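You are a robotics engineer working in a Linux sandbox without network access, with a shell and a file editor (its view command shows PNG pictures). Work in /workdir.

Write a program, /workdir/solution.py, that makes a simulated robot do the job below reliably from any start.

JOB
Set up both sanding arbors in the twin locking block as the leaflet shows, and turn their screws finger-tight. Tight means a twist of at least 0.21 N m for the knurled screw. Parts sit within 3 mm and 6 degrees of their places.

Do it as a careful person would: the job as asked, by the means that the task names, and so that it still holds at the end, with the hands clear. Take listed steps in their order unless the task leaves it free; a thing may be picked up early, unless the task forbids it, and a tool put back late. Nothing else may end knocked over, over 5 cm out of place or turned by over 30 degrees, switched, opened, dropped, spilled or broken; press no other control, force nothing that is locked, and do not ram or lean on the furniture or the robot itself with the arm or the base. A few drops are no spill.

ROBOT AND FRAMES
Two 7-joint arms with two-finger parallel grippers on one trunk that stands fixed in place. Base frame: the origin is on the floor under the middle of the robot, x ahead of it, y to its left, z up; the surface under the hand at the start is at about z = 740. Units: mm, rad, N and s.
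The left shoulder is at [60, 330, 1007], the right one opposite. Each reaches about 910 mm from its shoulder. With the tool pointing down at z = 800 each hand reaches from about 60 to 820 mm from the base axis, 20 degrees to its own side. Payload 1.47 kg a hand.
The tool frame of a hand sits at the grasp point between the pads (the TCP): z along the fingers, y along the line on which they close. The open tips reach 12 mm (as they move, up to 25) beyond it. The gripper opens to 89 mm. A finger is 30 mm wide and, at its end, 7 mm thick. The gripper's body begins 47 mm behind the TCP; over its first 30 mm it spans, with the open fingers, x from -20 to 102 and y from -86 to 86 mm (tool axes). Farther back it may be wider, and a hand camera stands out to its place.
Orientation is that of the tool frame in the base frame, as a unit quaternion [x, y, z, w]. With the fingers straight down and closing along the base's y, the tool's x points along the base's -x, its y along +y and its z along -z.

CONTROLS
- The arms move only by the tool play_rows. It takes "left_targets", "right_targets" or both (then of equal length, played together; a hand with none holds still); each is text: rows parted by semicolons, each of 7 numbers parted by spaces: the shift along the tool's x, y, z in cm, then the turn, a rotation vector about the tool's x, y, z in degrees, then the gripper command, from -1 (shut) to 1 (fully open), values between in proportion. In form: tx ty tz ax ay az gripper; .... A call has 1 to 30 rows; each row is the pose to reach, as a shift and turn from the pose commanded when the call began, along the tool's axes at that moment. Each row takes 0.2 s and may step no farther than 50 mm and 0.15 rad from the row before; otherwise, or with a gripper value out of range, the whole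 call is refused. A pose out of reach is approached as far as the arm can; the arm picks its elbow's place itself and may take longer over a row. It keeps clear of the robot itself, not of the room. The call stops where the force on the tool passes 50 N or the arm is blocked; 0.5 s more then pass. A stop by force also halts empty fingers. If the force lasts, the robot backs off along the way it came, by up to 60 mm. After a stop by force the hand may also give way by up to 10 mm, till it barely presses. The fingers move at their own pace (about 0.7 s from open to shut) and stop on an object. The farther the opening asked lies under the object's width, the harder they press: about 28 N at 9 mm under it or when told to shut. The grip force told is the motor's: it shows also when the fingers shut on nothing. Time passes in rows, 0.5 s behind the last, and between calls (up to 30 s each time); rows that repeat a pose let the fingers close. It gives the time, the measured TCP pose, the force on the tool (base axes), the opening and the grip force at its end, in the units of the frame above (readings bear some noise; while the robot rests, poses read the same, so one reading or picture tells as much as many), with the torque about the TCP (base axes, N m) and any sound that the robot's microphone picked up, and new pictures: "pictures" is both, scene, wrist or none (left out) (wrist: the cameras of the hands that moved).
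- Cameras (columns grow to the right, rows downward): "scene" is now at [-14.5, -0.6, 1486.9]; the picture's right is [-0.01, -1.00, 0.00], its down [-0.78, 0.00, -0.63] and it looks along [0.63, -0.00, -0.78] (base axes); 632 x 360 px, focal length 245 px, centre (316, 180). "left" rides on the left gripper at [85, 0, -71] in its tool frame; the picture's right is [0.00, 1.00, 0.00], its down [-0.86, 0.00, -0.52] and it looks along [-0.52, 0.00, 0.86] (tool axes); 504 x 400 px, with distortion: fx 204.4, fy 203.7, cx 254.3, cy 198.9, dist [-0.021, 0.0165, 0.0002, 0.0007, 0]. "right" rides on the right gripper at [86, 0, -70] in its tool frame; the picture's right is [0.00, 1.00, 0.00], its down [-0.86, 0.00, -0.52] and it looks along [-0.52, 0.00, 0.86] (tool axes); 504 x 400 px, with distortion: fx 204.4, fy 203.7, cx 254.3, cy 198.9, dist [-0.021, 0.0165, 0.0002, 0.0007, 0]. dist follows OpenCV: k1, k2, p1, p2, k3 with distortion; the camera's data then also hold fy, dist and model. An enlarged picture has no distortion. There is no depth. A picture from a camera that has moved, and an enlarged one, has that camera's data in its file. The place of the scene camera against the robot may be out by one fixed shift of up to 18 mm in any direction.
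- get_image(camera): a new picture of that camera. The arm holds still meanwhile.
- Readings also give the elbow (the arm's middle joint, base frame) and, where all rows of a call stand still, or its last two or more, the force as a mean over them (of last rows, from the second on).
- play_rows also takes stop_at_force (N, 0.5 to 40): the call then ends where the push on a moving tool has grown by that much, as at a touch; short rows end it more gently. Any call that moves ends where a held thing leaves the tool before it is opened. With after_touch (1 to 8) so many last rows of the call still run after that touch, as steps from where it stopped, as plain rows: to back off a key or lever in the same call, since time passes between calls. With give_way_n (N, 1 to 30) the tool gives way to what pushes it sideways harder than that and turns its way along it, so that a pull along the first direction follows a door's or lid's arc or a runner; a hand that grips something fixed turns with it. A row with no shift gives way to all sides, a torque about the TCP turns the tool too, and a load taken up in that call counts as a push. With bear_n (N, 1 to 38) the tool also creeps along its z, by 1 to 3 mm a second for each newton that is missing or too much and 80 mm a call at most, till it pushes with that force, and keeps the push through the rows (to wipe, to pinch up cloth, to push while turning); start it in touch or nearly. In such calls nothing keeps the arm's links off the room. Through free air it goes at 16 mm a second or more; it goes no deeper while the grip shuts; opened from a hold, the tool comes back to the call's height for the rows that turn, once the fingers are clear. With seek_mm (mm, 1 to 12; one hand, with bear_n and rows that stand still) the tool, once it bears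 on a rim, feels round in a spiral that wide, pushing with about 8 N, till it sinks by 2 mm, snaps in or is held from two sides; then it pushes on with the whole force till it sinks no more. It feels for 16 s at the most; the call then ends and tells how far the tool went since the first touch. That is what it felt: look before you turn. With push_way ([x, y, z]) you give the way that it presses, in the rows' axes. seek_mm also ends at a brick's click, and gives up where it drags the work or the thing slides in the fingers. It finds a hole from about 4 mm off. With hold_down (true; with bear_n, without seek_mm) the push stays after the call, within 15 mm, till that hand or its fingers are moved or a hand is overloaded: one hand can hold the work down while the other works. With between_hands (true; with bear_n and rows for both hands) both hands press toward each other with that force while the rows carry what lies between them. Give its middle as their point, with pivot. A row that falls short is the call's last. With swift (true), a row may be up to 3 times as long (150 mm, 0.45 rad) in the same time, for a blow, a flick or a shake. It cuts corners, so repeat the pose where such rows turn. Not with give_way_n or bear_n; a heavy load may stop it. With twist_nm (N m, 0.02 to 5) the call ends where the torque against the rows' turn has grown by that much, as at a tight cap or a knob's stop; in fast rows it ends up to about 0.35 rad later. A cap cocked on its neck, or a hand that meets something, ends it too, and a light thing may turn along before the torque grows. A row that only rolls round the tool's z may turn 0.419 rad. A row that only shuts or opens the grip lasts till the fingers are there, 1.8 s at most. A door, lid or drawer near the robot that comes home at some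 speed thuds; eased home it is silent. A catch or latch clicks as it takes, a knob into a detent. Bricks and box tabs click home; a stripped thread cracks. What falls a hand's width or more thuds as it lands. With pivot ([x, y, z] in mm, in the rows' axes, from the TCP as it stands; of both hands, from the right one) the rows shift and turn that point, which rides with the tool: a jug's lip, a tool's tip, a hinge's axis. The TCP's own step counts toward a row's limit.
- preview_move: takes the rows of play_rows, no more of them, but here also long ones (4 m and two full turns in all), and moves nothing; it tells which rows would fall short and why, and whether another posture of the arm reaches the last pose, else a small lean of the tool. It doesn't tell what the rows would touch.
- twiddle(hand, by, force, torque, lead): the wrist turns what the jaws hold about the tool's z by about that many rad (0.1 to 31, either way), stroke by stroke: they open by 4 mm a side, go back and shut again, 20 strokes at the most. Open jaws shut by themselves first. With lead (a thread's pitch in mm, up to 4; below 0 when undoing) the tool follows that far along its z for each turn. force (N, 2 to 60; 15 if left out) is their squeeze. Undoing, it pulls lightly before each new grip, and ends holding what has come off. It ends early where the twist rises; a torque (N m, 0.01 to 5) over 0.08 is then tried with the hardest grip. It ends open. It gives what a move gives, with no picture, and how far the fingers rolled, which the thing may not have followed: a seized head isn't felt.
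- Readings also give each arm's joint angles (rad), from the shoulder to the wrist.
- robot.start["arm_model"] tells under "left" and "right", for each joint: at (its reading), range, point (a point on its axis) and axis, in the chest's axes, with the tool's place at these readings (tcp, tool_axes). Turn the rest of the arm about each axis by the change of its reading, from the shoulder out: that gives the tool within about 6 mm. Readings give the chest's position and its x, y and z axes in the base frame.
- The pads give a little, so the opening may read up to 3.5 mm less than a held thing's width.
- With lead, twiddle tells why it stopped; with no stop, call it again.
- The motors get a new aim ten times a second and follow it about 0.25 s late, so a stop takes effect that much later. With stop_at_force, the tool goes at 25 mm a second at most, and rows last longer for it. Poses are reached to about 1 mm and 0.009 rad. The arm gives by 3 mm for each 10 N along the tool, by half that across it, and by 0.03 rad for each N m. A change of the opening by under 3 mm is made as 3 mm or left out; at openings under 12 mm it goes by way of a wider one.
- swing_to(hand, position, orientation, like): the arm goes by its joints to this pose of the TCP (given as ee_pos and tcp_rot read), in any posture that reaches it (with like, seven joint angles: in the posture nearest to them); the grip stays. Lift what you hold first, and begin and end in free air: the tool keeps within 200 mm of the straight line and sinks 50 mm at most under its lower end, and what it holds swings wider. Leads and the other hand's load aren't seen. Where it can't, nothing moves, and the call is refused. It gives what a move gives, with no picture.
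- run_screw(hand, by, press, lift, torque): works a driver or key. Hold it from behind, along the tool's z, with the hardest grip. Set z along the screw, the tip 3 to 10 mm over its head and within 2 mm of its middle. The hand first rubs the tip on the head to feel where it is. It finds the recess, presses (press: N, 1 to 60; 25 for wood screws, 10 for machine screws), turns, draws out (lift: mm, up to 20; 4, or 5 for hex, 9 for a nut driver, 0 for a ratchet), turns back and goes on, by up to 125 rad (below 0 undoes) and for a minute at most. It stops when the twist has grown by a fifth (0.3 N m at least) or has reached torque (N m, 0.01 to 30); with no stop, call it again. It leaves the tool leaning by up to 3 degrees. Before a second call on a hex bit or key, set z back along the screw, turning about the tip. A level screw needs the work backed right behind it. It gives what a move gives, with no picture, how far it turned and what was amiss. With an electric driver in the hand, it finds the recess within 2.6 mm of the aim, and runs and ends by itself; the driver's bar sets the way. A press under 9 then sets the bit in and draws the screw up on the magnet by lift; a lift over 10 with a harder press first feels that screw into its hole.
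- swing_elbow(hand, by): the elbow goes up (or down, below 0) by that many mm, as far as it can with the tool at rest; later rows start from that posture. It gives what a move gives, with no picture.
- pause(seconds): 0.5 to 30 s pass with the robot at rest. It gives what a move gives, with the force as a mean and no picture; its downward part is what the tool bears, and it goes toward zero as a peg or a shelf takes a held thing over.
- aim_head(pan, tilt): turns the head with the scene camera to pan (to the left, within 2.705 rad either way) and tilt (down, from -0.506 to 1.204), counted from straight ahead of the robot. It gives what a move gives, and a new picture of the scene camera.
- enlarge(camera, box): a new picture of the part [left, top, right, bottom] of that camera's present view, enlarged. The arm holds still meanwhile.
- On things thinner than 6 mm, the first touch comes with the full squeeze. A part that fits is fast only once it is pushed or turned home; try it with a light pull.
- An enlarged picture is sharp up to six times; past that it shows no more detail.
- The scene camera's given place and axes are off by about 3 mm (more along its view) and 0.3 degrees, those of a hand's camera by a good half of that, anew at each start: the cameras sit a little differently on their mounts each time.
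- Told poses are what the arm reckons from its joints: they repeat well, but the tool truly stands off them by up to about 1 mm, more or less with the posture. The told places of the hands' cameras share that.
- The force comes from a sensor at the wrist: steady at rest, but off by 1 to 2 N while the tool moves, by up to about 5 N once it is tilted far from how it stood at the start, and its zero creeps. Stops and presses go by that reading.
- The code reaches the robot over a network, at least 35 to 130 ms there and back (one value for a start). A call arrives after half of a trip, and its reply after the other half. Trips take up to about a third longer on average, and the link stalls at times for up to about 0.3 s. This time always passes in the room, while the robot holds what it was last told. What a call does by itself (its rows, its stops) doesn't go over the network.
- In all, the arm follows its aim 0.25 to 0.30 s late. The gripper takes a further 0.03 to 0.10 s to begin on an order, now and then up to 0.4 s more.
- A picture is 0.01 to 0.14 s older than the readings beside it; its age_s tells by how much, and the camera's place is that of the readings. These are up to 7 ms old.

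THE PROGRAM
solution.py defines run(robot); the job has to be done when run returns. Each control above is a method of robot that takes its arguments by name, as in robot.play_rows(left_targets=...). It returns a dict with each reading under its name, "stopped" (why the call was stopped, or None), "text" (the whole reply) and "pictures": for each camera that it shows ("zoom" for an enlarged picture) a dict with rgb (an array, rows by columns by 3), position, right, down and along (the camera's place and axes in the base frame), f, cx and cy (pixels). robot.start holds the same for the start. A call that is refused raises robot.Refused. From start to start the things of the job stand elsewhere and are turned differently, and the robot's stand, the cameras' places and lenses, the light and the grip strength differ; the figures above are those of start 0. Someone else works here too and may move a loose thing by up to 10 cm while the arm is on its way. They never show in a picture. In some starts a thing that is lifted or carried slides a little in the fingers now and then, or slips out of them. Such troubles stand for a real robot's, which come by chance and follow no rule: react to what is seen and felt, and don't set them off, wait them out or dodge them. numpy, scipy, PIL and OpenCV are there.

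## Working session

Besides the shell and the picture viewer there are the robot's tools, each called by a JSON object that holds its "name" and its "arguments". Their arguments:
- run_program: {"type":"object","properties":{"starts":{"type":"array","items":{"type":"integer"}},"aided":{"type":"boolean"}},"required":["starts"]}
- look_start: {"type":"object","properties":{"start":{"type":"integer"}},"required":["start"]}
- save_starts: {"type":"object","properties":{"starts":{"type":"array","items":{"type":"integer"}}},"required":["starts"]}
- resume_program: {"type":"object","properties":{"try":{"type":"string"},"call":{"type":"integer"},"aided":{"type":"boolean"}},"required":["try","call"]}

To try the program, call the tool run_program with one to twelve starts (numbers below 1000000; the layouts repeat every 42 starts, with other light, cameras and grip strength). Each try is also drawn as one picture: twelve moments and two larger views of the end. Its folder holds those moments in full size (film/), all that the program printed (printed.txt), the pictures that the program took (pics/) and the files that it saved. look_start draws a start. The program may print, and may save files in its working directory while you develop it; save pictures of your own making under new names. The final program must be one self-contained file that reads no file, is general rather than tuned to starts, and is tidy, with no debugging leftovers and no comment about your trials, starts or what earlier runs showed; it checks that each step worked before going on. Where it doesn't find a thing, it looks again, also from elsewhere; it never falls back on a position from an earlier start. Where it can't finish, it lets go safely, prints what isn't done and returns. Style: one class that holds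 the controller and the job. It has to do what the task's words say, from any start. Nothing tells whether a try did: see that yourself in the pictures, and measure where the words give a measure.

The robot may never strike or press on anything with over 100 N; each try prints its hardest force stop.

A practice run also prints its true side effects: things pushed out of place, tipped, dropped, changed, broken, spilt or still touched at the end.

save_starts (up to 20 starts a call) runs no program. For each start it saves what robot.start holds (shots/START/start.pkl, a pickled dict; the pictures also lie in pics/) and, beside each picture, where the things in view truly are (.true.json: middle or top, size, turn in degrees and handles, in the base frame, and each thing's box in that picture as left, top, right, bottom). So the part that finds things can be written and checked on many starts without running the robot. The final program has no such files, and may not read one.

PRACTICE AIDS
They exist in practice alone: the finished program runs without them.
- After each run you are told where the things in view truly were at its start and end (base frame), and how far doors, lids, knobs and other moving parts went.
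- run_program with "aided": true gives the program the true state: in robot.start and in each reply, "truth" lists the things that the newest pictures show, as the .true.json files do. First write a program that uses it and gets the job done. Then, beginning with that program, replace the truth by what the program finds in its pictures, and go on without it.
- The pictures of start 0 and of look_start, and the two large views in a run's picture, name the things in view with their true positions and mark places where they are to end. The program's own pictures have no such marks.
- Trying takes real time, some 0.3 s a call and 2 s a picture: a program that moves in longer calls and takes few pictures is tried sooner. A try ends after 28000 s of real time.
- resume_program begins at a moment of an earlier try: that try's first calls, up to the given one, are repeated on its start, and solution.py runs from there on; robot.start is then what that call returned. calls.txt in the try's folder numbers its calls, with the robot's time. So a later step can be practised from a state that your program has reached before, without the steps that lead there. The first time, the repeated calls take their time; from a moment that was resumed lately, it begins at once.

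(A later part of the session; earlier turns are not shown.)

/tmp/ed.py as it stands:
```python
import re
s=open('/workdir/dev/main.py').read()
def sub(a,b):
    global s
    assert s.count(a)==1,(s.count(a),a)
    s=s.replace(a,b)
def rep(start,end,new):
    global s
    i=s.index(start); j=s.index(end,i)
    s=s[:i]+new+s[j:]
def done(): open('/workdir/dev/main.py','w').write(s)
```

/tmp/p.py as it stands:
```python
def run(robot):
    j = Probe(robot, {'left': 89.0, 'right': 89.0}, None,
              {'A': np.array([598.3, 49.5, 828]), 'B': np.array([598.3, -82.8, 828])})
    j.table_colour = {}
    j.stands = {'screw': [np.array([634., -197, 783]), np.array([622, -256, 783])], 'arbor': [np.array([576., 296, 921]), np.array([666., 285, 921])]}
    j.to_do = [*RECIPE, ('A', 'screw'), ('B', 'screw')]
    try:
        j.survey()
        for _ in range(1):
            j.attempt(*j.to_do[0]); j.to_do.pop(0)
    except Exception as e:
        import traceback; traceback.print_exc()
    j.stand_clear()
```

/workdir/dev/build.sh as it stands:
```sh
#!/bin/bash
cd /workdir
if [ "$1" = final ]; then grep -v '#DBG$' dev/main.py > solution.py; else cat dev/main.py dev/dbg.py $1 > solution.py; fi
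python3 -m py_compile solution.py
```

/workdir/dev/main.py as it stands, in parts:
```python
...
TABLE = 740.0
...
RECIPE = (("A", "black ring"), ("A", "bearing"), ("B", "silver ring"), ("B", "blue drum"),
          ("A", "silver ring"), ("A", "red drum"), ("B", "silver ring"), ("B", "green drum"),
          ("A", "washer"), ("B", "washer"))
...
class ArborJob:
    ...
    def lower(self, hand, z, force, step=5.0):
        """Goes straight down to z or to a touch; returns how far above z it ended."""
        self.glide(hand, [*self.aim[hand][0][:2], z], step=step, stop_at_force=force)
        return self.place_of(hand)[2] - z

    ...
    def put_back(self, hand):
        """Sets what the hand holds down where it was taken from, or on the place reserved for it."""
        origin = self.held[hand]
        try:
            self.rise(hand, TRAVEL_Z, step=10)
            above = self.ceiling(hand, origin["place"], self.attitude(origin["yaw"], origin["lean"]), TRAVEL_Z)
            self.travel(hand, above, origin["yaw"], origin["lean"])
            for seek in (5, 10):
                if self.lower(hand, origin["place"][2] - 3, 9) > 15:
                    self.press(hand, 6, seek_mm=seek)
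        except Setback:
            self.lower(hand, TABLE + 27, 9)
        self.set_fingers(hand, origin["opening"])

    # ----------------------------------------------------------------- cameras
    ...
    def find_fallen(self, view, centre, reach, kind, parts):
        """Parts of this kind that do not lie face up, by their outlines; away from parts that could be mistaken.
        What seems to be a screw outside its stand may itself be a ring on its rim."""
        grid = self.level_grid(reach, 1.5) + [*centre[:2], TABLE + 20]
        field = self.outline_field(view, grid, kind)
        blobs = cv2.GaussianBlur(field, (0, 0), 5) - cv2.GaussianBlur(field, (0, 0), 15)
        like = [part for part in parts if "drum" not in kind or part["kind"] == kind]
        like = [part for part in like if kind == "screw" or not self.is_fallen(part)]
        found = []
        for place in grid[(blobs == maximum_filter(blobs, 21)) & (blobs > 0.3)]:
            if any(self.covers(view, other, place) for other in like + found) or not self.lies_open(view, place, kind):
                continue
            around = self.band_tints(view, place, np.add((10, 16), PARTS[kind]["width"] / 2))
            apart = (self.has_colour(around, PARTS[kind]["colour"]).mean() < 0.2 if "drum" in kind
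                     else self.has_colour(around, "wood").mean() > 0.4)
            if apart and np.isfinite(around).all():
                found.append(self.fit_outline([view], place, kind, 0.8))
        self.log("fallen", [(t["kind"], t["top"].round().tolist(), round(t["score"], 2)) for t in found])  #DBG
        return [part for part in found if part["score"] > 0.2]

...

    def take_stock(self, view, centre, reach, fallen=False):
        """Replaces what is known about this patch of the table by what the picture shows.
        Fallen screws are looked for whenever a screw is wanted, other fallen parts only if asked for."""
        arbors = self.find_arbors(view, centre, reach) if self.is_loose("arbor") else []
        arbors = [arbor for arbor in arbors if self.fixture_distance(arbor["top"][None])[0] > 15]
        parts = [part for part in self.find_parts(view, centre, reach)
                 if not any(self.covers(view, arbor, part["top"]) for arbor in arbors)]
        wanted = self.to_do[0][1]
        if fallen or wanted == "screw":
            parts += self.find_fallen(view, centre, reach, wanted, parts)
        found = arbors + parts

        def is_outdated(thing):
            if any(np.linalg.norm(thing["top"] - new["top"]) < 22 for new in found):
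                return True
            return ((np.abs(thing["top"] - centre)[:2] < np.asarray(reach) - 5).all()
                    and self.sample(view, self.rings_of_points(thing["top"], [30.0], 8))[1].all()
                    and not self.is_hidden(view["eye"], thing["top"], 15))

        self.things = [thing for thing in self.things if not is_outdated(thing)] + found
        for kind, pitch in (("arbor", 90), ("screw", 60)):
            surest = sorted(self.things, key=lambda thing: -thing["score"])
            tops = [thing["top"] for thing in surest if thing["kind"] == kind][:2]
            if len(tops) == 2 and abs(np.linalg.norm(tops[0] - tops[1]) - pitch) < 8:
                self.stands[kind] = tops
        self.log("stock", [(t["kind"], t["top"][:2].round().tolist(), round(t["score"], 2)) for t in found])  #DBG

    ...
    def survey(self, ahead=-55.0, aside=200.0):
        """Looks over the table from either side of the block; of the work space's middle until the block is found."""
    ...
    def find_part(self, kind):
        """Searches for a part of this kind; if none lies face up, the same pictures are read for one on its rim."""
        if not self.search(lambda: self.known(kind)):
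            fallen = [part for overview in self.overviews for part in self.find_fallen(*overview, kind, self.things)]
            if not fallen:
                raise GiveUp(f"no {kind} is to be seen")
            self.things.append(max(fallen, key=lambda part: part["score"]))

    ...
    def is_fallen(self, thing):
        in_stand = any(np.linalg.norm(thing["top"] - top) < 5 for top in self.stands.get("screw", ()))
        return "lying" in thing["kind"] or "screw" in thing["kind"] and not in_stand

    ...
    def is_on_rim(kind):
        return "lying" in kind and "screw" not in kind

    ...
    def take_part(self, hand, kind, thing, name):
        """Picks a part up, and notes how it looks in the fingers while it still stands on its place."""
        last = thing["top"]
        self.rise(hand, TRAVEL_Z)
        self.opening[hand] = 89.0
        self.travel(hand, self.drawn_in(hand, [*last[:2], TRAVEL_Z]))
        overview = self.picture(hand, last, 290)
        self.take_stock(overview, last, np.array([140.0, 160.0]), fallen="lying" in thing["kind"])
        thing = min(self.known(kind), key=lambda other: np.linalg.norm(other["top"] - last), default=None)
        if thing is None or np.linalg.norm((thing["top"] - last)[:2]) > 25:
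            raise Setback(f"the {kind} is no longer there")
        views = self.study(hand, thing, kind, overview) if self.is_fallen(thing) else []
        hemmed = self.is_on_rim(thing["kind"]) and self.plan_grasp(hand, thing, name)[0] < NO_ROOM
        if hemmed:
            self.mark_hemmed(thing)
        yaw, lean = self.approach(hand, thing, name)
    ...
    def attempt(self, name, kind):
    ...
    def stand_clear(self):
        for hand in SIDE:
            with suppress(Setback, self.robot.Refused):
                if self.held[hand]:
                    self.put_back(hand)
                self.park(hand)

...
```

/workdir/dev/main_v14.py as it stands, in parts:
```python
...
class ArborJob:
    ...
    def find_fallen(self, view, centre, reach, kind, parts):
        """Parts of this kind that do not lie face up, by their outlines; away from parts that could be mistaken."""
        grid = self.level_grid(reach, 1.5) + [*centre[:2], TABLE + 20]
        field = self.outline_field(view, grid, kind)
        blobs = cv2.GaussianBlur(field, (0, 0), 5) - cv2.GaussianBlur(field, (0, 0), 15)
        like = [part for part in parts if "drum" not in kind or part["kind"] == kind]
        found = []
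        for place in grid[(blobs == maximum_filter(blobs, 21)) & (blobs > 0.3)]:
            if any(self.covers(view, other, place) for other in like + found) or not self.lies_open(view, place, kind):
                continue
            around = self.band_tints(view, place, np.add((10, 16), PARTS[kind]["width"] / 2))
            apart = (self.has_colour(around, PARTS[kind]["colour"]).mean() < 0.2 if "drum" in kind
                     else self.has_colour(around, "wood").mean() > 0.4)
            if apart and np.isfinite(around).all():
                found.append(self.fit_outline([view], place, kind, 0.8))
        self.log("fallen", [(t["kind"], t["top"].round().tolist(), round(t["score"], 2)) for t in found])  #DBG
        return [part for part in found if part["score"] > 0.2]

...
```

{"name": "resume_program", "arguments": {"try": "048_start188", "call": 143}}

```text
start 188: the program ran to its end; ended at 623 s after 220 calls; force stops 0; side effects: none; picture: runs/050_start188/film.png
truly, at the start (base frame, mm): long arbor middle [576.0, 296.0, 835.0], turned -97.0 degrees; black distance ring middle [504.0, -77.0, 747.0], turned 118.0 degrees; guide bearing middle [529.0, 177.0, 746.0], turned 126.0 degrees; silver distance ring middle [521.0, -193.0, 744.0], turned 83.0 degrees; red sanding drum middle [432.0, -288.0, 750.0], turned 101.0 degrees; cup washer middle [499.0, 76.0, 745.0], turned 112.0 degrees; long arbor middle [666.0, 285.0, 835.0], turned -72.0 degrees; silver distance ring middle [413.0, 108.0, 744.0], turned 102.0 degrees; blue sanding drum middle [436.0, -160.0, 750.0], turned 90.0 degrees; silver distance ring middle [437.0, -24.0, 744.0], turned 84.0 degrees; green polishing drum middle [525.0, -261.0, 749.0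], turned 84.0 degrees; cup washer middle [509.0, -12.0, 745.0], turned 83.0 degrees; knurled screw middle [634.0, -197.0, 764.0], turned 79.0 degrees; knurled screw middle [622.0, -256.0, 764.0], turned 79.0 degrees; arbor stand middle [621.0, 291.0, 780.0], turned -97.0 degrees; scrap tray middle [518.0, 473.0, 755.0], turned -90.0 degrees
truly, at the end (base frame, mm): long arbor middle [598.0, -83.0, 843.0], turned -89.0 degrees; black distance ring middle [597.0, 49.0, 877.0], turned 57.0 degrees; guide bearing middle [529.0, 177.0, 746.0], turned 126.0 degrees; silver distance ring middle [521.0, -193.0, 744.0], turned 83.0 degrees; red sanding drum middle [432.0, -288.0, 750.0], turned 101.0 degrees; cup washer middle [500.0, 76.0, 745.0], turned 111.0 degrees; long arbor middle [597.0, 49.0, 843.0], turned -90.0 degrees; silver distance ring middle [413.0, 108.0, 744.0], turned 102.0 degrees; blue sanding drum middle [436.0, -160.0, 750.0], turned 90.0 degrees; silver distance ring middle [454.0, -38.0, 744.0], turned 76.0 degrees; green polishing drum middle [525.0, -261.0, 749.0], turned 84.0 degrees; cup washer middle [509.0, -12.0, 745.0], turned 83.0 degrees; knurled screw middle [634.0, -197.0, 764.0], turned 79.0 degrees; knurled screw middle [622.0, -256.0, 764.0], turned 79.0 degrees; brown mailer left inner wall middle [348.0, -524.0, 741.0], turned to 0.0 degrees (shut 90.0, open 0.0); left sprung finger middle [537.0, 620.0, 849.0], turned to -0.0 degrees (shut 0.0, open 16.0)
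truly, parts that move: brown mailer left inner wall turns from 90 (shut) to 0 (open) degrees: 0 at the start, 0 to 0 on the way, 0 at the end; brown mailer left wall top turns from 90 (shut) to 0 (open) degrees: 0 at the start, 0 to 0 on the way, 0 at the end; left sprung finger turns from 0 (shut) to 16 (open) degrees: -0 at the start, -0 to -0 on the way, -0 at the end
```

```bash
cd /workdir; cp dev/final_v14.py solution.py; R=$(ls runs | tail -1); echo $R; grep "plan\|SETBACK\|STUDY\|OUTLINE\|STEP\|grasp\|CLEAR\|fallen\|MEASURED\|held\|felt\|stopped in" runs/$R/log.txt | grep -v "fallen \[\]" | cut -c1-230 | head -60
```

```text
050_start188
[233] === STEP A black ring
[293] fallen [('lying black ring', [508.0, -43.0, 776.0], 0.75)]
[293] fallen [('lying black ring', [508.0, -43.0, 776.0], 0.74)]
[293] fallen [('lying black ring', [509.0, -43.0, 776.0], 0.64)]
[293] fallen [('lying black ring', [508.0, -41.0, 776.0], 0.5)]
[293] fallen [('lying black ring', [509.0, -43.0, 776.0], 0.75)]
[293] fallen [('lying black ring', [508.0, -42.0, 776.0], 0.59)]
[327] fallen [('lying black ring', [508.0, -43.0, 776.0], 0.7)]
[339] STUDY 3 {'kind': 'lying black ring', 'top': array([509.09, -42.66, 776.  ]), 'middle': array([509.09, -42.66, 758.  ]), 'axis': array([0.16, 0.99, 0.  ]), 'score': 0.7209662071286053}
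[339] plan hemmed lying black ring right (-32.40376196011422, -9.0, 0.0, 29)
[350] OUTLINE {'kind': 'lying black ring', 'top': array([508.69, -42.66, 776.  ]), 'middle': array([508.69, -42.66, 758.  ]), 'axis': array([0.1 , 0.99, 0.  ]), 'score': 0.7960707765115377}
[357] grasp 15 15.2 27.7
[357] CLEAR PLACE 29.17 [423.3   43.35 767.  ] -64.22 206.01
[357] SETBACK Setback('the black ring has to be moved into the clear first')
[395] === STEP A black ring
[454] fallen [('lying black ring', [419.0, 52.0, 776.0], 0.69), ('lying black ring', [574.0, 410.0, 776.0], -0.28)]
[454] fallen [('lying black ring', [579.0, 411.0, 776.0], -0.38)]
[454] fallen [('lying black ring', [421.0, 53.0, 776.0], 0.54)]
[454] fallen [('lying black ring', [420.0, 52.0, 776.0], 0.64)]
[489] fallen [('lying black ring', [420.0, 52.0, 776.0], 0.64)]
[501] STUDY 3 {'kind': 'lying black ring', 'top': array([419.84,  52.06, 776.  ]), 'middle': array([419.84,  52.06, 758.  ]), 'axis': array([0.89, 0.45, 0.  ]), 'score': 0.6876206582987051}
[501] plan lying black ring left (4.526039194992225, 27.0, 0.0, 50)
[511] OUTLINE {'kind': 'lying black ring', 'top': array([419.84,  52.06, 776.  ]), 'middle': array([419.84,  52.06, 758.  ]), 'axis': array([0.87, 0.5 , 0.  ]), 'score': 0.7779056395420197}
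[518] grasp 36 35.6 27.8
[518] CLEAR PLACE 19.46 [458.3  -76.65 767.  ] 134.41 290.62
[518] SETBACK Setback('the black ring has to be laid on its face first')
[527]   . l [431.9, 11.2, 1010.3] yaw 62 F [-0.6, -0.1, -0.1] Tz 0.03 w 0.0 22.6 j [1.5, 0.0, -0.9, 1.9, 0.3, 1.2, -1.6]  stopped in row 8 (left hand): the held thing left the tool; the commanded pose is now the measured one thud
[527]   . newkey stopped in row 8 (left hand) the held thing left the tool; the commanded pose is now the measured one
[551] === STEP A black ring
[560] plan black ring left (1.7896449629683753, 313.6700750392885, 0.0, 50)
[577] MEASURED True 1.0
[583] grasp 36 36.0 27.8
[583] held black ring expected [ 1.39  0.   10.3 ] seen [ 1.73  0.76 10.29] tilt -0.68 0.52
[602] held black ring expected [ 1.73  0.76 10.29] seen [ 1.01  0.72 11.3 ] tilt 0.04 0.5
[617]   . l [598.1, 48.9, 910.2] yaw -7 F [-0.4, 0.2, 0.9] Tz 0.01 w 26.7 0.2 j [1.0, 0.6, -0.7, 1.5, 0.4, 1.2, -3.0] {'stop_at_force': 5} stopped in row 19 (left hand): the force on the tool changed by as much as was asked; the c
[617]   . newkey stopped in row 19 (left hand) the force on the tool changed by as much as was asked; the commanded pose now li
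```

```bash
cd /workdir; cmp solution.py dev/final_v14.py && echo final_in_place; grep -v "stock\|newkey" runs/050_start188/log.txt | awk -F'[][]' '($2>=339 && $2<=400) || ($2>=501 && $2<=552)' | cut -c1-200; ls runs/050_start188/pics | tr '\n' ' '
```

```text
final_in_place
[339]   . r [508.3, -43.3, 989.9] yaw -168 F [0.3, -0.4, 0.4] Tz -0.01 w 88.8 0.1 j [0.5, 0.2, 0.1, 1.7, -0.0, 1.2, 0.4]   
[339]   . pic 21 right
[339] STUDY 3 {'kind': 'lying black ring', 'top': array([509.09, -42.66, 776.  ]), 'middle': array([509.09, -42.66, 758.  ]), 'axis': array([0.16, 0.99, 0.  ]), 'score': 0.7209662071286053}
[339] plan hemmed lying black ring right (-32.40376196011422, -9.0, 0.0, 29)
[345]   . r [508.7, -42.3, 989.9] yaw -9 F [0.4, -0.4, 0.3] Tz 0.0 w 28.7 0.0 j [0.3, 0.2, 0.3, 1.7, -0.1, 1.2, -2.4]   
[347]   . r [508.9, -43.0, 886.0] yaw -9 F [0.3, 0.0, 0.4] Tz 0.0 w 28.7 0.1 j [0.3, 0.3, 0.3, 1.9, -0.1, 0.9, -2.4]   
[350]   . r [508.9, -42.8, 834.4] yaw -9 F [0.3, -0.4, 0.1] Tz 0.01 w 28.7 0.1 j [0.3, 0.4, 0.2, 2.0, -0.1, 0.8, -2.3] {'stop_at_force': 7}  
[350]   . pic 22 right
[350] OUTLINE {'kind': 'lying black ring', 'top': array([508.69, -42.66, 776.  ]), 'middle': array([508.69, -42.66, 758.  ]), 'axis': array([0.1 , 0.99, 0.  ]), 'score': 0.7960707765115377}
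[353]   . r [509.1, -42.9, 832.6] yaw -6 F [0.5, -0.4, 0.2] Tz 0.0 w 28.7 0.0 j [0.3, 0.4, 0.3, 2.0, -0.1, 0.8, -2.4]   
[356]   . r [508.9, -42.3, 786.4] yaw -6 F [0.2, -0.3, 0.2] Tz 0.0 w 28.7 0.1 j [0.3, 0.5, 0.2, 2.0, -0.2, 0.7, -2.3] {'stop_at_force': 7}  
[357]   . r [508.8, -42.5, 786.3] yaw -6 F [0.1, -0.5, 0.3] Tz 0.0 w 15.2 27.7 j [0.3, 0.5, 0.2, 2.0, -0.2, 0.7, -2.3]   
[357] grasp 15 15.2 27.7
[357] CLEAR PLACE 29.17 [423.3   43.35 767.  ] -64.22 206.01
[357] SETBACK Setback('the black ring has to be moved into the clear first')
[363]   . r [508.4, -42.9, 1009.6] yaw -6 F [0.3, -0.3, -0.3] Tz 0.0 w 14.9 27.4 j [0.3, 0.2, 0.3, 1.7, -0.1, 1.3, -2.4]   
[366]   . r [423.1, 42.6, 1010.4] yaw -64 F [0.2, -0.3, -0.3] Tz 0.0 w 14.9 28.1 j [0.5, 0.2, 0.3, 1.7, -0.0, 1.3, -1.2]   
[367]   . r [423.2, 42.5, 1010.2] yaw -64 F [0.4, -0.4, -0.3] Tz 0.0 w 14.9 28.0 j [0.5, 0.2, 0.3, 1.7, -0.1, 1.3, -1.2]   
[372]   . r [423.6, 42.8, 899.0] yaw -64 F [0.3, 0.1, -0.2] Tz 0.0 w 14.9 28.1 j [0.5, 0.2, 0.3, 2.0, -0.1, 1.0, -1.2] {'stop_at_force': 9}  
[378]   . r [423.5, 43.0, 786.2] yaw -64 F [-0.9, -1.6, 5.2] Tz 0.0 w 14.9 27.4 j [0.6, 0.4, 0.3, 2.0, -0.2, 0.7, -1.1] {'stop_at_force': 9}  
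[379]   . r [424.2, 43.6, 786.1] yaw -64 F [-1.8, -2.7, 10.0] Tz 0.01 w 14.9 27.8 j [0.6, 0.4, 0.3, 2.0, -0.2, 0.7, -1.1] {'stop_at_force': 9}  
[381]   . r [424.0, 43.4, 786.1] yaw -64 F [0.2, -0.4, 0.4] Tz 0.0 w 28.7 0.0 j [0.6, 0.4, 0.3, 2.0, -0.2, 0.7, -1.1]   
[384]   . r [423.6, 42.7, 1004.8] yaw -64 F [0.3, -0.9, 0.4] Tz 0.0 w 28.7 0.0 j [0.5, 0.2, 0.3, 1.8, -0.1, 1.2, -1.2]   
[384]   . r [423.9, 44.3, 1010.0] yaw -64 F [0.4, -0.4, 0.4] Tz -0.01 w 28.7 0.1 j [0.5, 0.2, 0.3, 1.7, -0.1, 1.3, -1.2]   
[388]   . r [358.1, -399.8, 1080.9] yaw -33 F [0.8, 0.3, 0.4] Tz 0.0 w 28.7 0.1 j [0.2, -0.6, -0.3, 2.2, -0.2, 1.5, -2.6]   
[391]   . l [518.8, 183.3, 1100.5] yaw 2 F [0.0, 0.3, 0.3] Tz 0.0 w 88.4 0.1 j [0.6, 0.0, -0.2, 1.6, 0.0, 1.5, -2.8]   
[391]   . l [518.6, 183.8, 1100.0] yaw 2 F [0.0, 0.0, 0.3] Tz 0.0 w 88.4 0.1 j [0.6, 0.0, -0.2, 1.6, 0.0, 1.5, -2.8]   
[391]   . pic 24 left
[394]   . r [517.8, -215.9, 1099.7] yaw -6 F [0.5, -0.1, 0.3] Tz 0.0 w 88.8 0.0 j [0.5, -0.0, -0.2, 1.7, -0.0, 1.5, -2.8]   
[395]   . r [517.7, -216.0, 1099.7] yaw -6 F [0.2, -0.2, 0.2] Tz 0.0 w 88.8 0.0 j [0.5, -0.0, -0.2, 1.7, -0.0, 1.5, -2.8]   
[395]   . pic 25 right
[395] === STEP A black ring
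[400]   . l [518.3, 183.4, 1100.2] yaw 2 F [-0.3, 0.3, 0.3] Tz 0.0 w 88.4 0.0 j [0.6, 0.0, -0.2, 1.6, 0.0, 1.5, -2.8]   
[400]   . pic 26 left
[501]   . l [421.0, 52.3, 990.3] yaw 162 F [-0.6, 0.2, 0.0] Tz 0.01 w 88.8 0.0 j [0.6, -0.1, 0.1, 2.0, 0.0, 1.2, 0.3]   
[501]   . pic 44 left
[501] STUDY 3 {'kind': 'lying black ring', 'top': array([419.84,  52.06, 776.  ]), 'middle': array([419.84,  52.06, 758.  ]), 'axis': array([0.89, 0.45, 0.  ]), 'score': 0.6876206582987051}
[501] plan lying black ring left (4.526039194992225, 27.0, 0.0, 50)
[506]   . l [420.0, 51.6, 990.6] yaw 27 F [-0.5, 0.1, 0.3] Tz 0.0 w 50.2 0.1 j [0.6, -0.1, 0.0, 2.0, 0.0, 1.2, -2.0]   
[508]   . l [419.8, 52.6, 876.2] yaw 27 F [-0.5, -0.1, 0.0] Tz 0.0 w 50.2 0.0 j [0.6, 0.1, 0.0, 2.2, -0.0, 0.8, -2.0]   
[511]   . l [419.8, 52.4, 824.4] yaw 27 F [-0.5, 0.0, 0.1] Tz 0.0 w 50.2 0.1 j [0.6, 0.2, 0.0, 2.3, -0.0, 0.7, -2.0] {'stop_at_force': 7}  
[511]   . pic 45 left
[511] OUTLINE {'kind': 'lying black ring', 'top': array([419.84,  52.06, 776.  ]), 'middle': array([419.84,  52.06, 758.  ]), 'axis': array([0.87, 0.5 , 0.  ]), 'score': 0.7779056395420197}
[513]   . l [419.9, 52.3, 822.5] yaw 30 F [-0.2, 0.6, 0.1] Tz 0.0 w 50.2 0.0 j [0.6, 0.2, 0.0, 2.3, -0.0, 0.7, -2.0]   
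[517]   . l [420.0, 52.7, 776.7] yaw 30 F [0.3, 0.0, -0.1] Tz 0.0 w 50.2 0.0 j [0.6, 0.3, 0.0, 2.3, -0.0, 0.6, -1.9] {'stop_at_force': 7}  
[518]   . l [419.8, 52.7, 776.7] yaw 30 F [0.1, 0.2, 0.3] Tz 0.01 w 35.6 27.8 j [0.6, 0.3, 0.0, 2.3, -0.0, 0.6, -1.9]   
[518] grasp 36 35.6 27.8
[518] CLEAR PLACE 19.46 [458.3  -76.65 767.  ] 134.41 290.62
[518] SETBACK Setback('the black ring has to be laid on its face first')
[524]   . l [419.6, 52.2, 1010.1] yaw 30 F [-0.1, -0.4, -0.7] Tz 0.0 w 35.6 27.5 j [0.6, -0.1, 0.1, 2.0, 0.0, 1.2, -2.0]   
[527]   . l [431.9, 11.2, 1010.3] yaw 62 F [-0.6, -0.1, -0.1] Tz 0.03 w 0.0 22.6 j [1.5, 0.0, -0.9, 1.9, 0.3, 1.2, -1.6]  stopped in row 8 (left hand): the held thing left the tool; the commanded pose
[527] SOUND heard: thud
[533]   . l [431.7, 10.7, 898.0] yaw 62 F [-0.2, 0.0, 0.3] Tz 0.01 w 0.0 21.7 j [1.4, 0.2, -0.8, 2.1, 0.5, 1.0, -1.8] {'stop_at_force': 9}  
[539]   . l [432.1, 10.8, 767.7] yaw 62 F [-0.6, -0.5, 1.3] Tz 0.03 w 0.0 22.4 j [1.3, 0.5, -0.7, 2.1, 0.9, 0.8, -2.1] {'stop_at_force': 9}  
[541]   . l [431.9, 11.5, 767.0] yaw 62 F [-0.5, 0.2, 0.1] Tz 0.04 w 50.2 0.0 j [1.3, 0.5, -0.7, 2.1, 0.9, 0.8, -2.1]   
[544]   . l [432.7, 11.2, 1010.2] yaw 62 F [-0.5, -0.3, -0.2] Tz 0.01 w 50.2 0.1 j [1.4, 0.0, -0.8, 1.9, 0.3, 1.2, -1.6]   
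[547]   . l [518.6, 183.2, 1099.5] yaw 2 F [-0.3, -0.4, 0.3] Tz 0.01 w 88.8 0.1 j [1.2, 0.0, -0.9, 1.6, 0.0, 1.5, -2.8]   
[548]   . l [518.5, 183.2, 1099.6] yaw 2 F [-0.1, 0.0, 0.4] Tz 0.01 w 88.8 0.0 j [1.2, 0.0, -0.9, 1.6, 0.0, 1.5, -2.8]   
[548]   . pic 47 left
[550]   . r [518.3, -215.3, 1100.3] yaw -6 F [0.3, -0.6, -0.3] Tz -0.01 w 88.8 0.1 j [0.5, -0.0, -0.2, 1.7, -0.0, 1.5, -2.8]   
[551]   . r [517.8, -216.6, 1100.2] yaw -6 F [0.4, -0.6, -0.4] Tz -0.01 w 88.8 0.0 j [0.5, -0.0, -0.2, 1.7, -0.0, 1.5, -2.8]   
[551]   . pic 48 right
[551] === STEP A black ring
171_zoom.json 171_zoom.png 172_left.json 172_left.png 173_right.json 173_right.png 176_zoom.json 176_zoom.png 179_zoom.json 179_zoom.png 181_zoom.json 181_zoom.png 183_zoom.json 183_zoom.png 187_zoom.json 187_zoom.png 190_zoom.json 190_zoom.png 195_zoom.json 195_zoom.png 199_zoom.json 199_zoom.png 204_zoom.json 204_zoom.png 208_zoom.json 208_zoom.png 212_zoom.json 212_zoom.png 215_zoom.json 215_zoom.png 221_zoom.json 221_zoom.png 224_zoom.json 224_zoom.png 228_zoom.json 228_zoom.png 232_zoom.json 232_zoom.png 235_zoom.json 235_zoom.png 240_zoom.json 240_zoom.png 244_zoom.json 244_zoom.png 248_zoom.json 248_zoom.png 254_zoom.json 254_zoom.png 258_zoom.json 258_zoom.png 263_scene.json 263_scene.png 264_zoom.json 264_zoom.png 278_zoom.json 278_zoom.png 281_zoom.json 281_zoom.png 284_zoom.json 284_zoom.png 286_zoom.json 286_zoom.png 289_zoom.json 289_zoom.png 292_zoom.json 292_zoom.png 296_zoom.json 296_zoom.png 301_zoom.json 301_zoom.png 305_zoom.json 305_zoom.png 309_zoom.json 309_zoom.png 313_zoom.json 313_zoom.png 316_zoom.json 316_zoom.png 321_zoom.json 321_zoom.png 324_zoom.json 324_zoom.png 328_zoom.json 328_zoom.png 333_zoom.json 333_zoom.png 336_zoom.json 336_zoom.png 340_zoom.json 340_zoom.png 344_zoom.json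 344_zoom.png 348_zoom.json 348_zoom.png 354_zoom.json 354_zoom.png 358_zoom.json 358_zoom.png 362_scene.json 362_scene.png 363_zoom.json 363_zoom.png 373_zoom.json 373_zoom.png 376_zoom.json 376_zoom.png 379_zoom.json 379_zoom.png 385_zoom.json 385_zoom.png 390_zoom.json 390_zoom.png 397_zoom.json 397_zoom.png 
```

View /workdir/runs/050_start188/film.png

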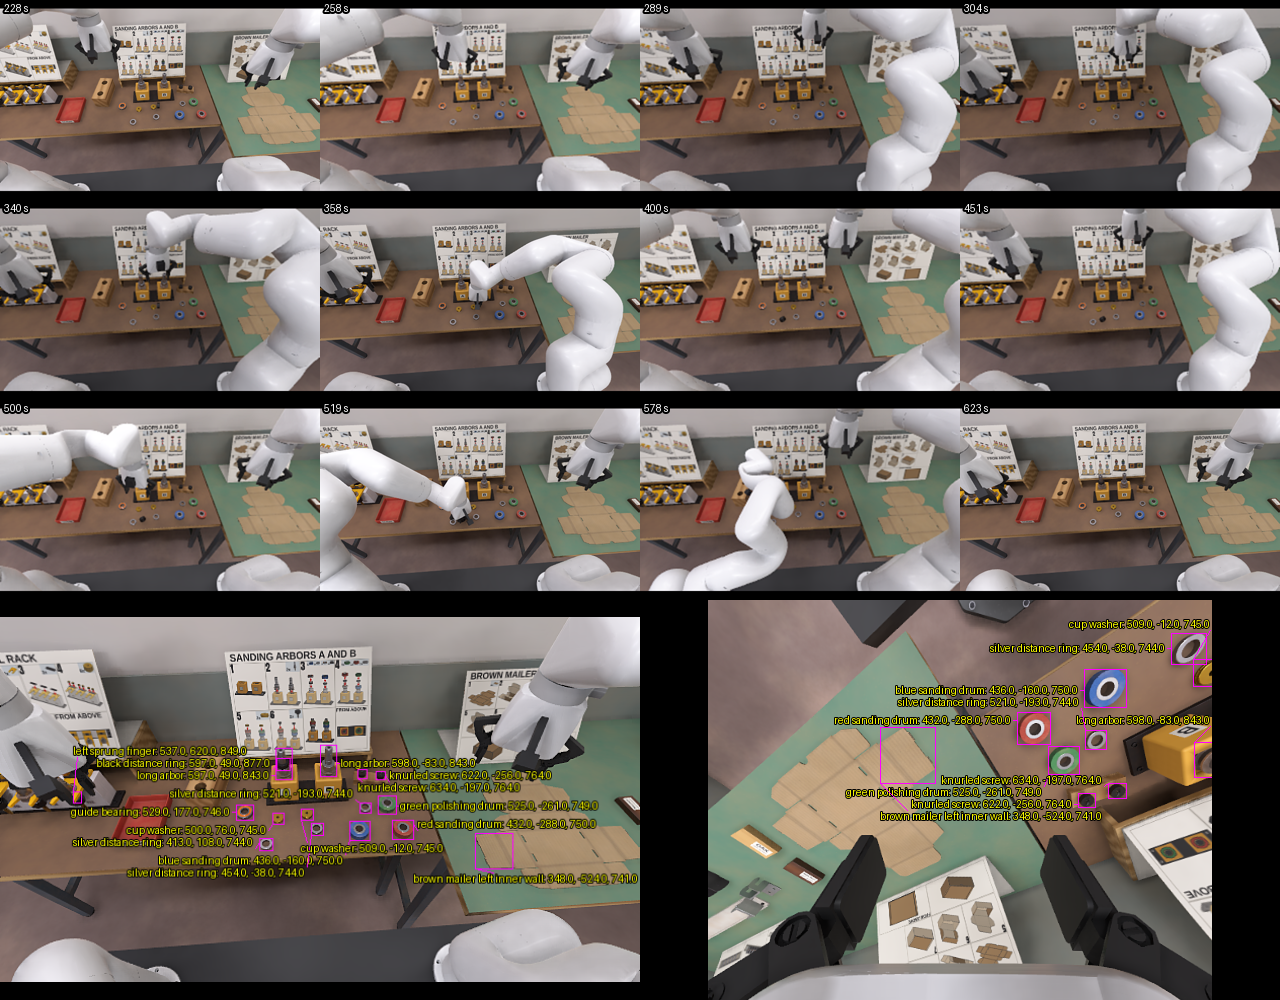

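```bash
cd /workdir; grep "stock" runs/050_start188/log.txt | grep -o "^\[[0-9]*\]\|('screw', \[[45][0-9.]*, [-0-9.]*\], [0-9.]*)\|('lying[^)]*)\|('black[^)]*)" | tr '\n' ' '; echo; grep -n "Slipped" dev/main.py; ls runs | grep "^04[3-6]"; for r in $(ls -d runs/04[3-5]*); do echo $r; head -3 $r/calls.txt | cut -c1-160; sed -n '/^class P\|^def run(robot):$/,$p' $r/solution.py | tail -16; done
```

```text
[233] [233] ('screw', [497.0, -58.0], 0.39) ('screw', [506.0, -48.0], 0.38) [239] [239] [248] [248] [265] ('screw', [496.0, -36.0], 0.48) [265] ('screw', [504.0, -46.0], 0.48) [283] ('screw', [501.0, -37.0], 0.42) [283] ('screw', [501.0, -46.0], 0.45) [293] [293] [327] ('screw', [496.0, -46.0], 0.44) ('lying black ring', [508.0, -43.0], 0.7) [395] ('screw', [419.0, 63.0], 0.47) [395] [401] ('screw', [419.0, 62.0], 0.47) [401] [410] [410] [427] ('screw', [415.0, 56.0], 0.4) [427] ('screw', [417.0, 47.0], 0.47) [444] ('screw', [425.0, 52.0], 0.46) [444] [454] ('screw', [419.0, 60.0], 0.37) [454] [489] ('screw', [414.0, 55.0], 0.46) ('lying black ring', [420.0, 52.0], 0.64) [551] ('black ring', [576.0, 155.0], 0.77) [551] [560] ('black ring', [574.0, 155.0], 0.74) 
106:class Slipped(Missing):
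234:            raise Slipped("it slipped out of the fingers")
1297:            with suppress(Slipped):
1300:            with suppress(Slipped):
1302:            with suppress(Slipped):
1305:            raise Slipped("it slipped out of the fingers")
1451:            with suppress(Slipped):
1468:        with suppress(Slipped):
043_start38
044_start39
045_start153
046_start15
runs/043_start38
1 2.6 s play_rows
2 4.2 s swing_to
3 6.6 s play_rows
        self.stacks = {"A": [], "B": []}
        self.overviews = []; self.things = []; self.stands = {}; self.to_do = []; self.failed_grasps = []
        self.placed_by = None
def run(robot):
    j = Probe(robot, {'left': 89.0, 'right': 89.0}, None,
              {'A': np.array([598.0, 49.0, 828]), 'B': np.array([598.0, -83.0, 828])})
    j.table_colour = {}
    for name, kind in RECIPE[:5]: j.stacks[name].append(kind)
    j.stands = {'screw': [np.array([648., -260, 783]), np.array([641, -320, 783])], 'arbor': [np.array([518., 222, 921]), np.array([608., 221, 921])]}
    j.to_do = [*RECIPE[5:], ('A', 'screw'), ('B', 'screw')]
    try:
        j.survey()
        j.attempt('A', 'red drum')
    except Exception as e:
        import traceback; traceback.print_exc()
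    j.stand_clear()
runs/044_start39
1 2.6 s play_rows
2 4.0 s swing_to
3 6.5 s play_rows
        self.stacks = {"A": [], "B": []}
        self.overviews = []; self.things = []; self.stands = {}; self.to_do = []; self.failed_grasps = []
        self.placed_by = None
def run(robot):
    j = Probe(robot, {'left': 89.0, 'right': 89.0}, None,
              {'A': np.array([598.0, 49.0, 828]), 'B': np.array([598.0, -83.0, 828])})
    j.table_colour = {}
    for name, kind in RECIPE[:5]: j.stacks[name].append(kind)
    j.stands = {'screw': [np.array([641., -211, 783]), np.array([649, -270, 783])], 'arbor': [np.array([498., 266, 921]), np.array([579., 226, 921])]}
    j.to_do = [*RECIPE[5:], ('A', 'screw'), ('B', 'screw')]
    try:
        j.survey()
        j.attempt('A', 'red drum')
    except Exception as e:
        import traceback; traceback.print_exc()
    j.stand_clear()
runs/045_start153
1 2.6 s play_rows
2 4.1 s swing_to
3 6.6 s play_rows
        self.overviews = []; self.things = []; self.stands = {}; self.to_do = []; self.failed_grasps = []
        self.placed_by = None
def run(robot):
    j = Probe(robot, {'left': 89.0, 'right': 27.0},
              {'left': np.array([-0.22, 0.04, -2.08, -0.06, -0.05, 0]), 'right': np.array([2.79, 0.3, -5.11, -0.02, 0, 0.0])},
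              {'A': np.array([598.7, 47.4, 828]), 'B': np.array([598.6, -84.4, 828])})
    j.table_colour = {}
    for name, kind in RECIPE[:3]: j.stacks[name].append(kind)
    j.stands = {'screw': [np.array([656., -275, 783]), np.array([638, -332, 783])], 'arbor': [np.array([514., 224, 921]), np.array([588., 275, 921])]}
    j.to_do = [*RECIPE[3:], ('A', 'screw'), ('B', 'screw')]
    try:
        j.survey()
        j.attempt('B', 'blue drum')
    except Exception as e:
        import traceback; traceback.print_exc()
    j.stand_clear()
```

```bash
cd /workdir; cat > /tmp/e.py <<'E'
exec(open('/tmp/ed.py').read())
sub('''away from parts that could be mistaken.
        What seems to be a screw outside its stand may itself be a ring on its rim."""
''','''away from parts that could be mistaken."""
''')
sub('''        like = [part for part in like if kind == "screw" or not self.is_fallen(part)]
''','')
sub('''    def take_stock(self, view, centre, reach, fallen=False):
        """Replaces what is known about this patch of the table by what the picture shows.
        Fallen screws are looked for whenever a screw is wanted, other fallen parts only if asked for."""
''','''    def without_strays(self, things):
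        """These things but for screws outside their stand, which is what a dark ring on its rim looks like."""
        return [thing for thing in things if not self.is_fallen(thing)]

    def take_stock(self, view, centre, reach, on_rim=False):
        """Replaces what is known about this patch of the table by what the picture shows.
        Fallen screws are looked for whenever a screw is wanted, parts on their rims only if asked for."""
''')
sub('''        if fallen or wanted == "screw":
''','''        if on_rim:
            parts = self.without_strays(parts)
        if on_rim or wanted == "screw":
''')
sub('''fallen="lying" in thing["kind"])''','''on_rim=self.is_on_rim(thing["kind"]))''')
sub('''            fallen = [part for overview in self.overviews''','''            self.things = self.without_strays(self.things)
            fallen = [part for overview in self.overviews''')
sub('''        except Setback:
            self.lower(hand, TABLE + 27, 9)
''','''        except Setback:
            if self.held[hand]:
                self.lower(hand, TABLE + 27, 9)
''')
done()
E
python3 /tmp/e.py; diff dev/main_v14.py dev/main.py; for r in 043_start38 044_start39 045_start153; do grep -n -m1 -B1 get_image runs/$r/calls.txt | head -2; done
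```

```text
51a52,54
> # Where the hand has no room to span that rim, the part is hemmed in, and is taken by its faces.
> PARTS.update({"hemmed lying " + kind: dict(width=PARTS[kind]["height"], height=PARTS[kind]["width"] / 2)
>               for _, kind in RECIPE})
75a79
> NO_ROOM = -15.0                   # the merit of a grasp with which the hand would touch something
364,365c368,370
<     def reserve_clear_place(self, hand, lean):
<         """Picks the clearest place before the block for setting the held part down with this lean."""
---
>     def reserve_clear_place(self, hand, lean, by_faces=False):
>         """Picks the clearest place before the block for setting the held part down with this lean.
>         A part held by its faces is to stand there on its rim again, turned so that the hand can span the rim."""
370c375
<             yaw = self.leaning_yaw(hand, place, lean)
---
>             yaw = self.wrist_yaw(hand, place, 110) if by_faces else self.leaning_yaw(hand, place, lean)
377a383,384
>         if by_faces:
>             place[2] = held["place"][2]
391c398,399
<             self.lower(hand, TABLE + 27, 9)
---
>             if self.held[hand]:
>                 self.lower(hand, TABLE + 27, 9)
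749c757,761
<     def take_stock(self, view, centre, reach, fallen=False):
---
>     def without_strays(self, things):
>         """These things but for screws outside their stand, which is what a dark ring on its rim looks like."""
>         return [thing for thing in things if not self.is_fallen(thing)]
> 
>     def take_stock(self, view, centre, reach, on_rim=False):
751c763
<         Fallen screws are looked for whenever a screw is wanted, other fallen parts only if asked for."""
---
>         Fallen screws are looked for whenever a screw is wanted, parts on their rims only if asked for."""
757c769,771
<         if fallen or wanted == "screw":
---
>         if on_rim:
>             parts = self.without_strays(parts)
>         if on_rim or wanted == "screw":
1127a1142
>             self.things = self.without_strays(self.things)
1163a1179,1187
>     @staticmethod
>     def is_on_rim(kind):
>         return "lying" in kind and "screw" not in kind
> 
>     @staticmethod
>     def mark_hemmed(thing):
>         """Has a part on its rim taken by its faces."""
>         thing.update(kind="hemmed " + thing["kind"], axis=np.cross(thing["axis"], UP))
> 
1204c1228
<         self.take_stock(overview, last, np.array([140.0, 160.0]), fallen="lying" in thing["kind"])
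---
>         self.take_stock(overview, last, np.array([140.0, 160.0]), on_rim=self.is_on_rim(thing["kind"]))
1208a1233,1235
>         hemmed = self.is_on_rim(thing["kind"]) and self.plan_grasp(hand, thing, name)[0] < NO_ROOM
>         if hemmed:
>             self.mark_hemmed(thing)
1210a1238,1239
>         if hemmed:
>             self.mark_hemmed(thing)
1309c1338,1342
<         if "lying" in self.held[hand]["kind"] and kind != "screw":
---
>         held = self.held[hand]
>         if "hemmed" in held["kind"]:
>             self.reserve_clear_place(hand, held["lean"], by_faces=True)
>             raise Setback(f"the {kind} has to be moved into the clear first")
>         if self.is_on_rim(held["kind"]):
1312c1345
<         if "upturned" in self.held[hand]["kind"]:
---
>         if "upturned" in held["kind"]:
293-293 481.5 s play_rows
294:294 481.6 s get_image
292-292 491.5 s play_rows
293:293 491.6 s get_image
237-237 384.4 s play_rows
238:238 384.6 s get_image
```

```bash
cd /workdir; cat dev/probe.py /tmp/p.py > /tmp/pp.py; dev/build.sh /tmp/pp.py; echo built
```

```text
built
```

{"name": "resume_program", "arguments": {"try": "048_start188", "call": 143}}

```text
start 188: the program ran to its end; ended at 629 s after 223 calls; force stops 0; side effects: none; picture: runs/051_start188/film.png
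truly, at the start (base frame, mm): long arbor middle [576.0, 296.0, 835.0], turned -97.0 degrees; black distance ring middle [504.0, -77.0, 747.0], turned 118.0 degrees; guide bearing middle [529.0, 177.0, 746.0], turned 126.0 degrees; silver distance ring middle [521.0, -193.0, 744.0], turned 83.0 degrees; red sanding drum middle [432.0, -288.0, 750.0], turned 101.0 degrees; cup washer middle [499.0, 76.0, 745.0], turned 112.0 degrees; long arbor middle [666.0, 285.0, 835.0], turned -72.0 degrees; silver distance ring middle [413.0, 108.0, 744.0], turned 102.0 degrees; blue sanding drum middle [436.0, -160.0, 750.0], turned 90.0 degrees; silver distance ring middle [437.0, -24.0, 744.0], turned 84.0 degrees; green polishing drum middle [525.0, -261.0, 749.0], turned 84.0 degrees; cup washer middle [509.0, -12.0, 745.0], turned 83.0 degrees; knurled screw middle [634.0, -197.0, 764.0], turned 79.0 degrees; knurled screw middle [622.0, -256.0, 764.0], turned 79.0 degrees; arbor stand middle [621.0, 291.0, 780.0], turned -97.0 degrees; scrap tray middle [518.0, 473.0, 755.0], turned -90.0 degrees
truly, at the end (base frame, mm): long arbor middle [598.0, -83.0, 843.0], turned -89.0 degrees; black distance ring middle [598.0, 50.0, 877.0], turned -167.0 degrees; guide bearing middle [529.0, 177.0, 746.0], turned 126.0 degrees; silver distance ring middle [521.0, -193.0, 744.0], turned 83.0 degrees; red sanding drum middle [432.0, -288.0, 750.0], turned 101.0 degrees; cup washer middle [499.0, 76.0, 745.0], turned 112.0 degrees; long arbor middle [598.0, 50.0, 843.0], turned -89.0 degrees; silver distance ring middle [413.0, 108.0, 744.0], turned 102.0 degrees; blue sanding drum middle [436.0, -160.0, 750.0], turned 90.0 degrees; silver distance ring middle [437.0, -24.0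, 744.0], turned 84.0 degrees; green polishing drum middle [525.0, -261.0, 749.0], turned 84.0 degrees; cup washer middle [509.0, -12.0, 745.0], turned 83.0 degrees; knurled screw middle [634.0, -197.0, 764.0], turned 79.0 degrees; knurled screw middle [622.0, -256.0, 764.0], turned 79.0 degrees; brown mailer left inner wall middle [348.0, -524.0, 741.0], turned to 0.0 degrees (shut 90.0, open 0.0); left sprung finger middle [537.0, 620.0, 849.0], turned to -0.0 degrees (shut 0.0, open 16.0)
truly, parts that move: brown mailer left inner wall turns from 90 (shut) to 0 (open) degrees: 0 at the start, 0 to 0 on the way, 0 at the end; brown mailer left wall top turns from 90 (shut) to 0 (open) degrees: 0 at the start, 0 to 0 on the way, 0 at the end; left sprung finger turns from 0 (shut) to 16 (open) degrees: -0 at the start, -0 to -0 on the way, -0 at the end
```

```bash
cd /workdir; R=$(ls runs | tail -1); echo $R; grep "plan\|SETBACK\|STEP\|grasp\|CLEAR\|MEASURED\|SOUND\|left the tool" runs/$R/log.txt | grep -v newkey | cut -c1-170
cat > /tmp/p2.py <<'E'
class P(Probe):
    def take_part(self, hand, kind, thing, name):
        global NO_ROOM
        try:
            super().take_part(hand, kind, thing, name)
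        finally:
            if self.held[hand]: NO_ROOM = -15.0
def run(robot):
    global NO_ROOM
    NO_ROOM = 100.0
    j = P(robot, {'left': 89.0, 'right': 89.0}, None,
              {'A': np.array([598.0, 49.0, 828]), 'B': np.array([598.0, -83.0, 828])})
    j.table_colour = {}
    for name, kind in RECIPE[:5]: j.stacks[name].append(kind)
    j.stands = {'screw': [np.array([648., -260, 783]), np.array([641, -320, 783])], 'arbor': [np.array([518., 222, 921]), np.array([608., 221, 921])]}
    j.to_do = [*RECIPE[5:], ('A', 'screw'), ('B', 'screw')]
    try:
        j.survey()
        j.attempt('A', 'red drum')
    except Exception as e:
        import traceback; traceback.print_exc()
    j.stand_clear()
E
cat dev/probe.py /tmp/p2.py > /tmp/pp.py; dev/build.sh /tmp/pp.py; echo built
```

```text
051_start188
[233] === STEP A black ring
[336] plan hemmed lying black ring right (6.0260844979911, -9.0, 0.0, 29)
[354] grasp 15 14.9 27.8
[354] CLEAR PLACE 28.42 [423.3   43.35 767.  ] -64.22 206.01
[354] SETBACK Setback('the black ring has to be moved into the clear first')
[392] === STEP A black ring
[497] plan lying black ring left (4.514388838360056, 27.0, 0.0, 50)
[515] grasp 36 36.0 27.8
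[515] CLEAR PLACE 18.76 [458.3  -76.65 767.  ] 134.41 290.62
[515] SETBACK Setback('the black ring has to be laid on its face first')
[557] === STEP A black ring
[567] plan black ring right (11.964285714285714, 13.713855156683024, 0.0, 50)
[574] MEASURED True 1.0
[579] grasp 36 36.0 27.6
built
```

{"name": "resume_program", "arguments": {"try": "043_start38", "call": 293}}

```text
start 38: the program ran to its end; ended at 832 s after 203 calls; force stops 0; side effects: ar red drum on the floor; picture: runs/052_start38/film.png
truly, at the start (base frame, mm): long arbor middle [518.0, 222.0, 835.0], turned -91.0 degrees; black distance ring middle [515.0, -79.0, 747.0], turned 95.0 degrees; guide bearing middle [427.0, 129.0, 746.0], turned 71.0 degrees; silver distance ring middle [531.0, -176.0, 744.0], turned 63.0 degrees; red sanding drum middle [444.0, -312.0, 750.0], turned 92.0 degrees; cup washer middle [504.0, 118.0, 745.0], turned 78.0 degrees; long arbor middle [608.0, 221.0, 835.0], turned -66.0 degrees; silver distance ring middle [433.0, 53.0, 744.0], turned 99.0 degrees; blue sanding drum middle [434.0, -158.0, 750.0], turned 85.0 degrees; silver distance ring middle [438.0, -28.0, 744.0], turned 85.0 degrees; green polishing drum middle [552.0, -319.0, 749.0], turned 93.0 degrees; cup washer middle [488.0, 27.0, 745.0], turned 80.0 degrees; knurled screw middle [648.0, -260.0, 764.0], turned 84.0 degrees; knurled screw middle [641.0, -320.0, 764.0], turned 84.0 degrees; screw stand middle [645.0, -290.0, 753.0], turned -96.0 degrees; arbor stand middle [563.0, 221.0, 780.0], turned -91.0 degrees
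truly, at the end (base frame, mm): long arbor middle [598.0, -83.0, 843.0], turned -89.0 degrees; guide bearing middle [598.0, 49.0, 891.0], turned 74.0 degrees; cup washer middle [504.0, 118.0, 745.0], turned 78.0 degrees; long arbor middle [597.0, 49.0, 843.0], turned -90.0 degrees; silver distance ring middle [598.0, 49.0, 901.0], turned 110.0 degrees; blue sanding drum middle [598.0, -83.0, 889.0], turned 82.0 degrees; silver distance ring middle [438.0, -28.0, 744.0], turned 85.0 degrees; green polishing drum middle [536.0, -347.0, 749.0], turned 93.0 degrees; cup washer middle [488.0, 27.0, 745.0], turned 80.0 degrees; knurled screw middle [648.0, -260.0, 764.0], turned 84.0 degrees; knurled screw middle [641.0, -320.0, 764.0], turned 84.0 degrees; brown mailer left inner wall middle [348.0, -524.0, 741.0], turned to 0.0 degrees (shut 90.0, open 0.0); left sprung finger middle [537.0, 620.0, 849.0], turned to -0.0 degrees (shut 0.0, open 16.0); brown mailer left wall top middle [348.0, -557.0, 741.0], turned to 0.0 degrees (shut 90.0, open 0.0); scrap tray middle [518.0, 473.0, 755.0], turned -90.0 degrees; brown mailer left outer wall middle [348.0, -591.0, 741.0], turned to -0.0 degrees (shut 90.0, open 0.0)
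truly, parts that move: left sprung finger turns from 0 (shut) to 16 (open) degrees: -0 at the start, -0 to -0 on the way, -0 at the end; brown mailer left inner wall turns from 90 (shut) to 0 (open) degrees: 0 at the start, 0 to 0 on the way, 0 at the end; brown mailer left wall top turns from 90 (shut) to 0 (open) degrees: 0 at the start, 0 to 0 on the way, 0 at the end; brown mailer left lid wing turns from 90 (shut) to 0 (open) degrees: 0 at the start, 0 to 0 on the way, 0 at the end; brown mailer left back ear turns from 90 (shut) to 0 (open) degrees: 0 at the start, 0 to 0 on the way, 0 at the end; brown mailer left outer wall turns from 90 (shut) to 0 (open) degrees: -0 at the start, -0 to -0 on the way, -0 at the end; right sprung finger turns from 0 (shut) to 16 (open) degrees: -0 at the start, -0 to -0 on the way, -0 at the end
Traceback (most recent call last):
  File "solution.py", line 1698, in run
    j.attempt('A', 'red drum')
    ~~~~~~~~~^^^^^^^^^^^^^^^^^
  File "solution.py", line 1598, in attempt
    return self.fasten(name) if kind == "screw" else self.put_on(name, kind)
                                                     ~~~~~~~~~~~^^^^^^^^^^^^
  File "solution.py", line 1456, in put_on
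    hand = self.fetch(name, kind)
  File "solution.py", line 1332, in fetch
    hand, thing = self.choose(name, kind)
                  ~~~~~~~~~~~^^^^^^^^^^^^
  File "solution.py", line 1151, in choose
    self.find_part(kind)
    ~~~~~~~~~~~~~~^^^^^^
  File "solution.py", line 1145, in find_part
    raise GiveUp(f"no {kind} is to be seen")
<run_path>.GiveUp: no red drum is to be seen
```

```bash
cd /workdir; cp dev/final_v14.py solution.py; R=$(ls runs | tail -1); echo $R; grep "plan\|SETBACK\|STEP\|grasp\|CLEAR\|MEASURED\|SOUND\|left the tool" runs/$R/log.txt | grep -v newkey | cut -c1-170
```

```text
052_start38
[493] === STEP A red drum
[595] plan hemmed lying red drum right (10.757305540118738, -98.99999999999999, 0.0, 34)
[612] grasp 20 18.8 13.2
[612] CLEAR PLACE 30.0 [ 493. -197.  767.] -92.93 273.97
[612] SETBACK Setback('the red drum has to be moved into the clear first')
[644] === STEP A red drum
[717] plan lying red drum right (11.953573440398637, 0.0, 0.0, 70)
[737] grasp 56 53.2 5.5
[737] CLEAR PLACE 9.5 [ 493. -197.  767.] -162.93 390.45
[737] SETBACK Setback('the red drum has to be laid on its face first')
[756]   . r [493.0, -196.9, 930.3] yaw -163 F [0.5, -0.6, -0.3] Tz 0.09 w 50.7 0.0 j [1.3, -0.2, -0.9, 2.9, 0.4, -0.6, -0.4] {'stop_at_force': 9} stopped in row 18 (right
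[756] SOUND heard: thud
[757] SOUND heard: thud, thud
[771] === STEP A red drum
```

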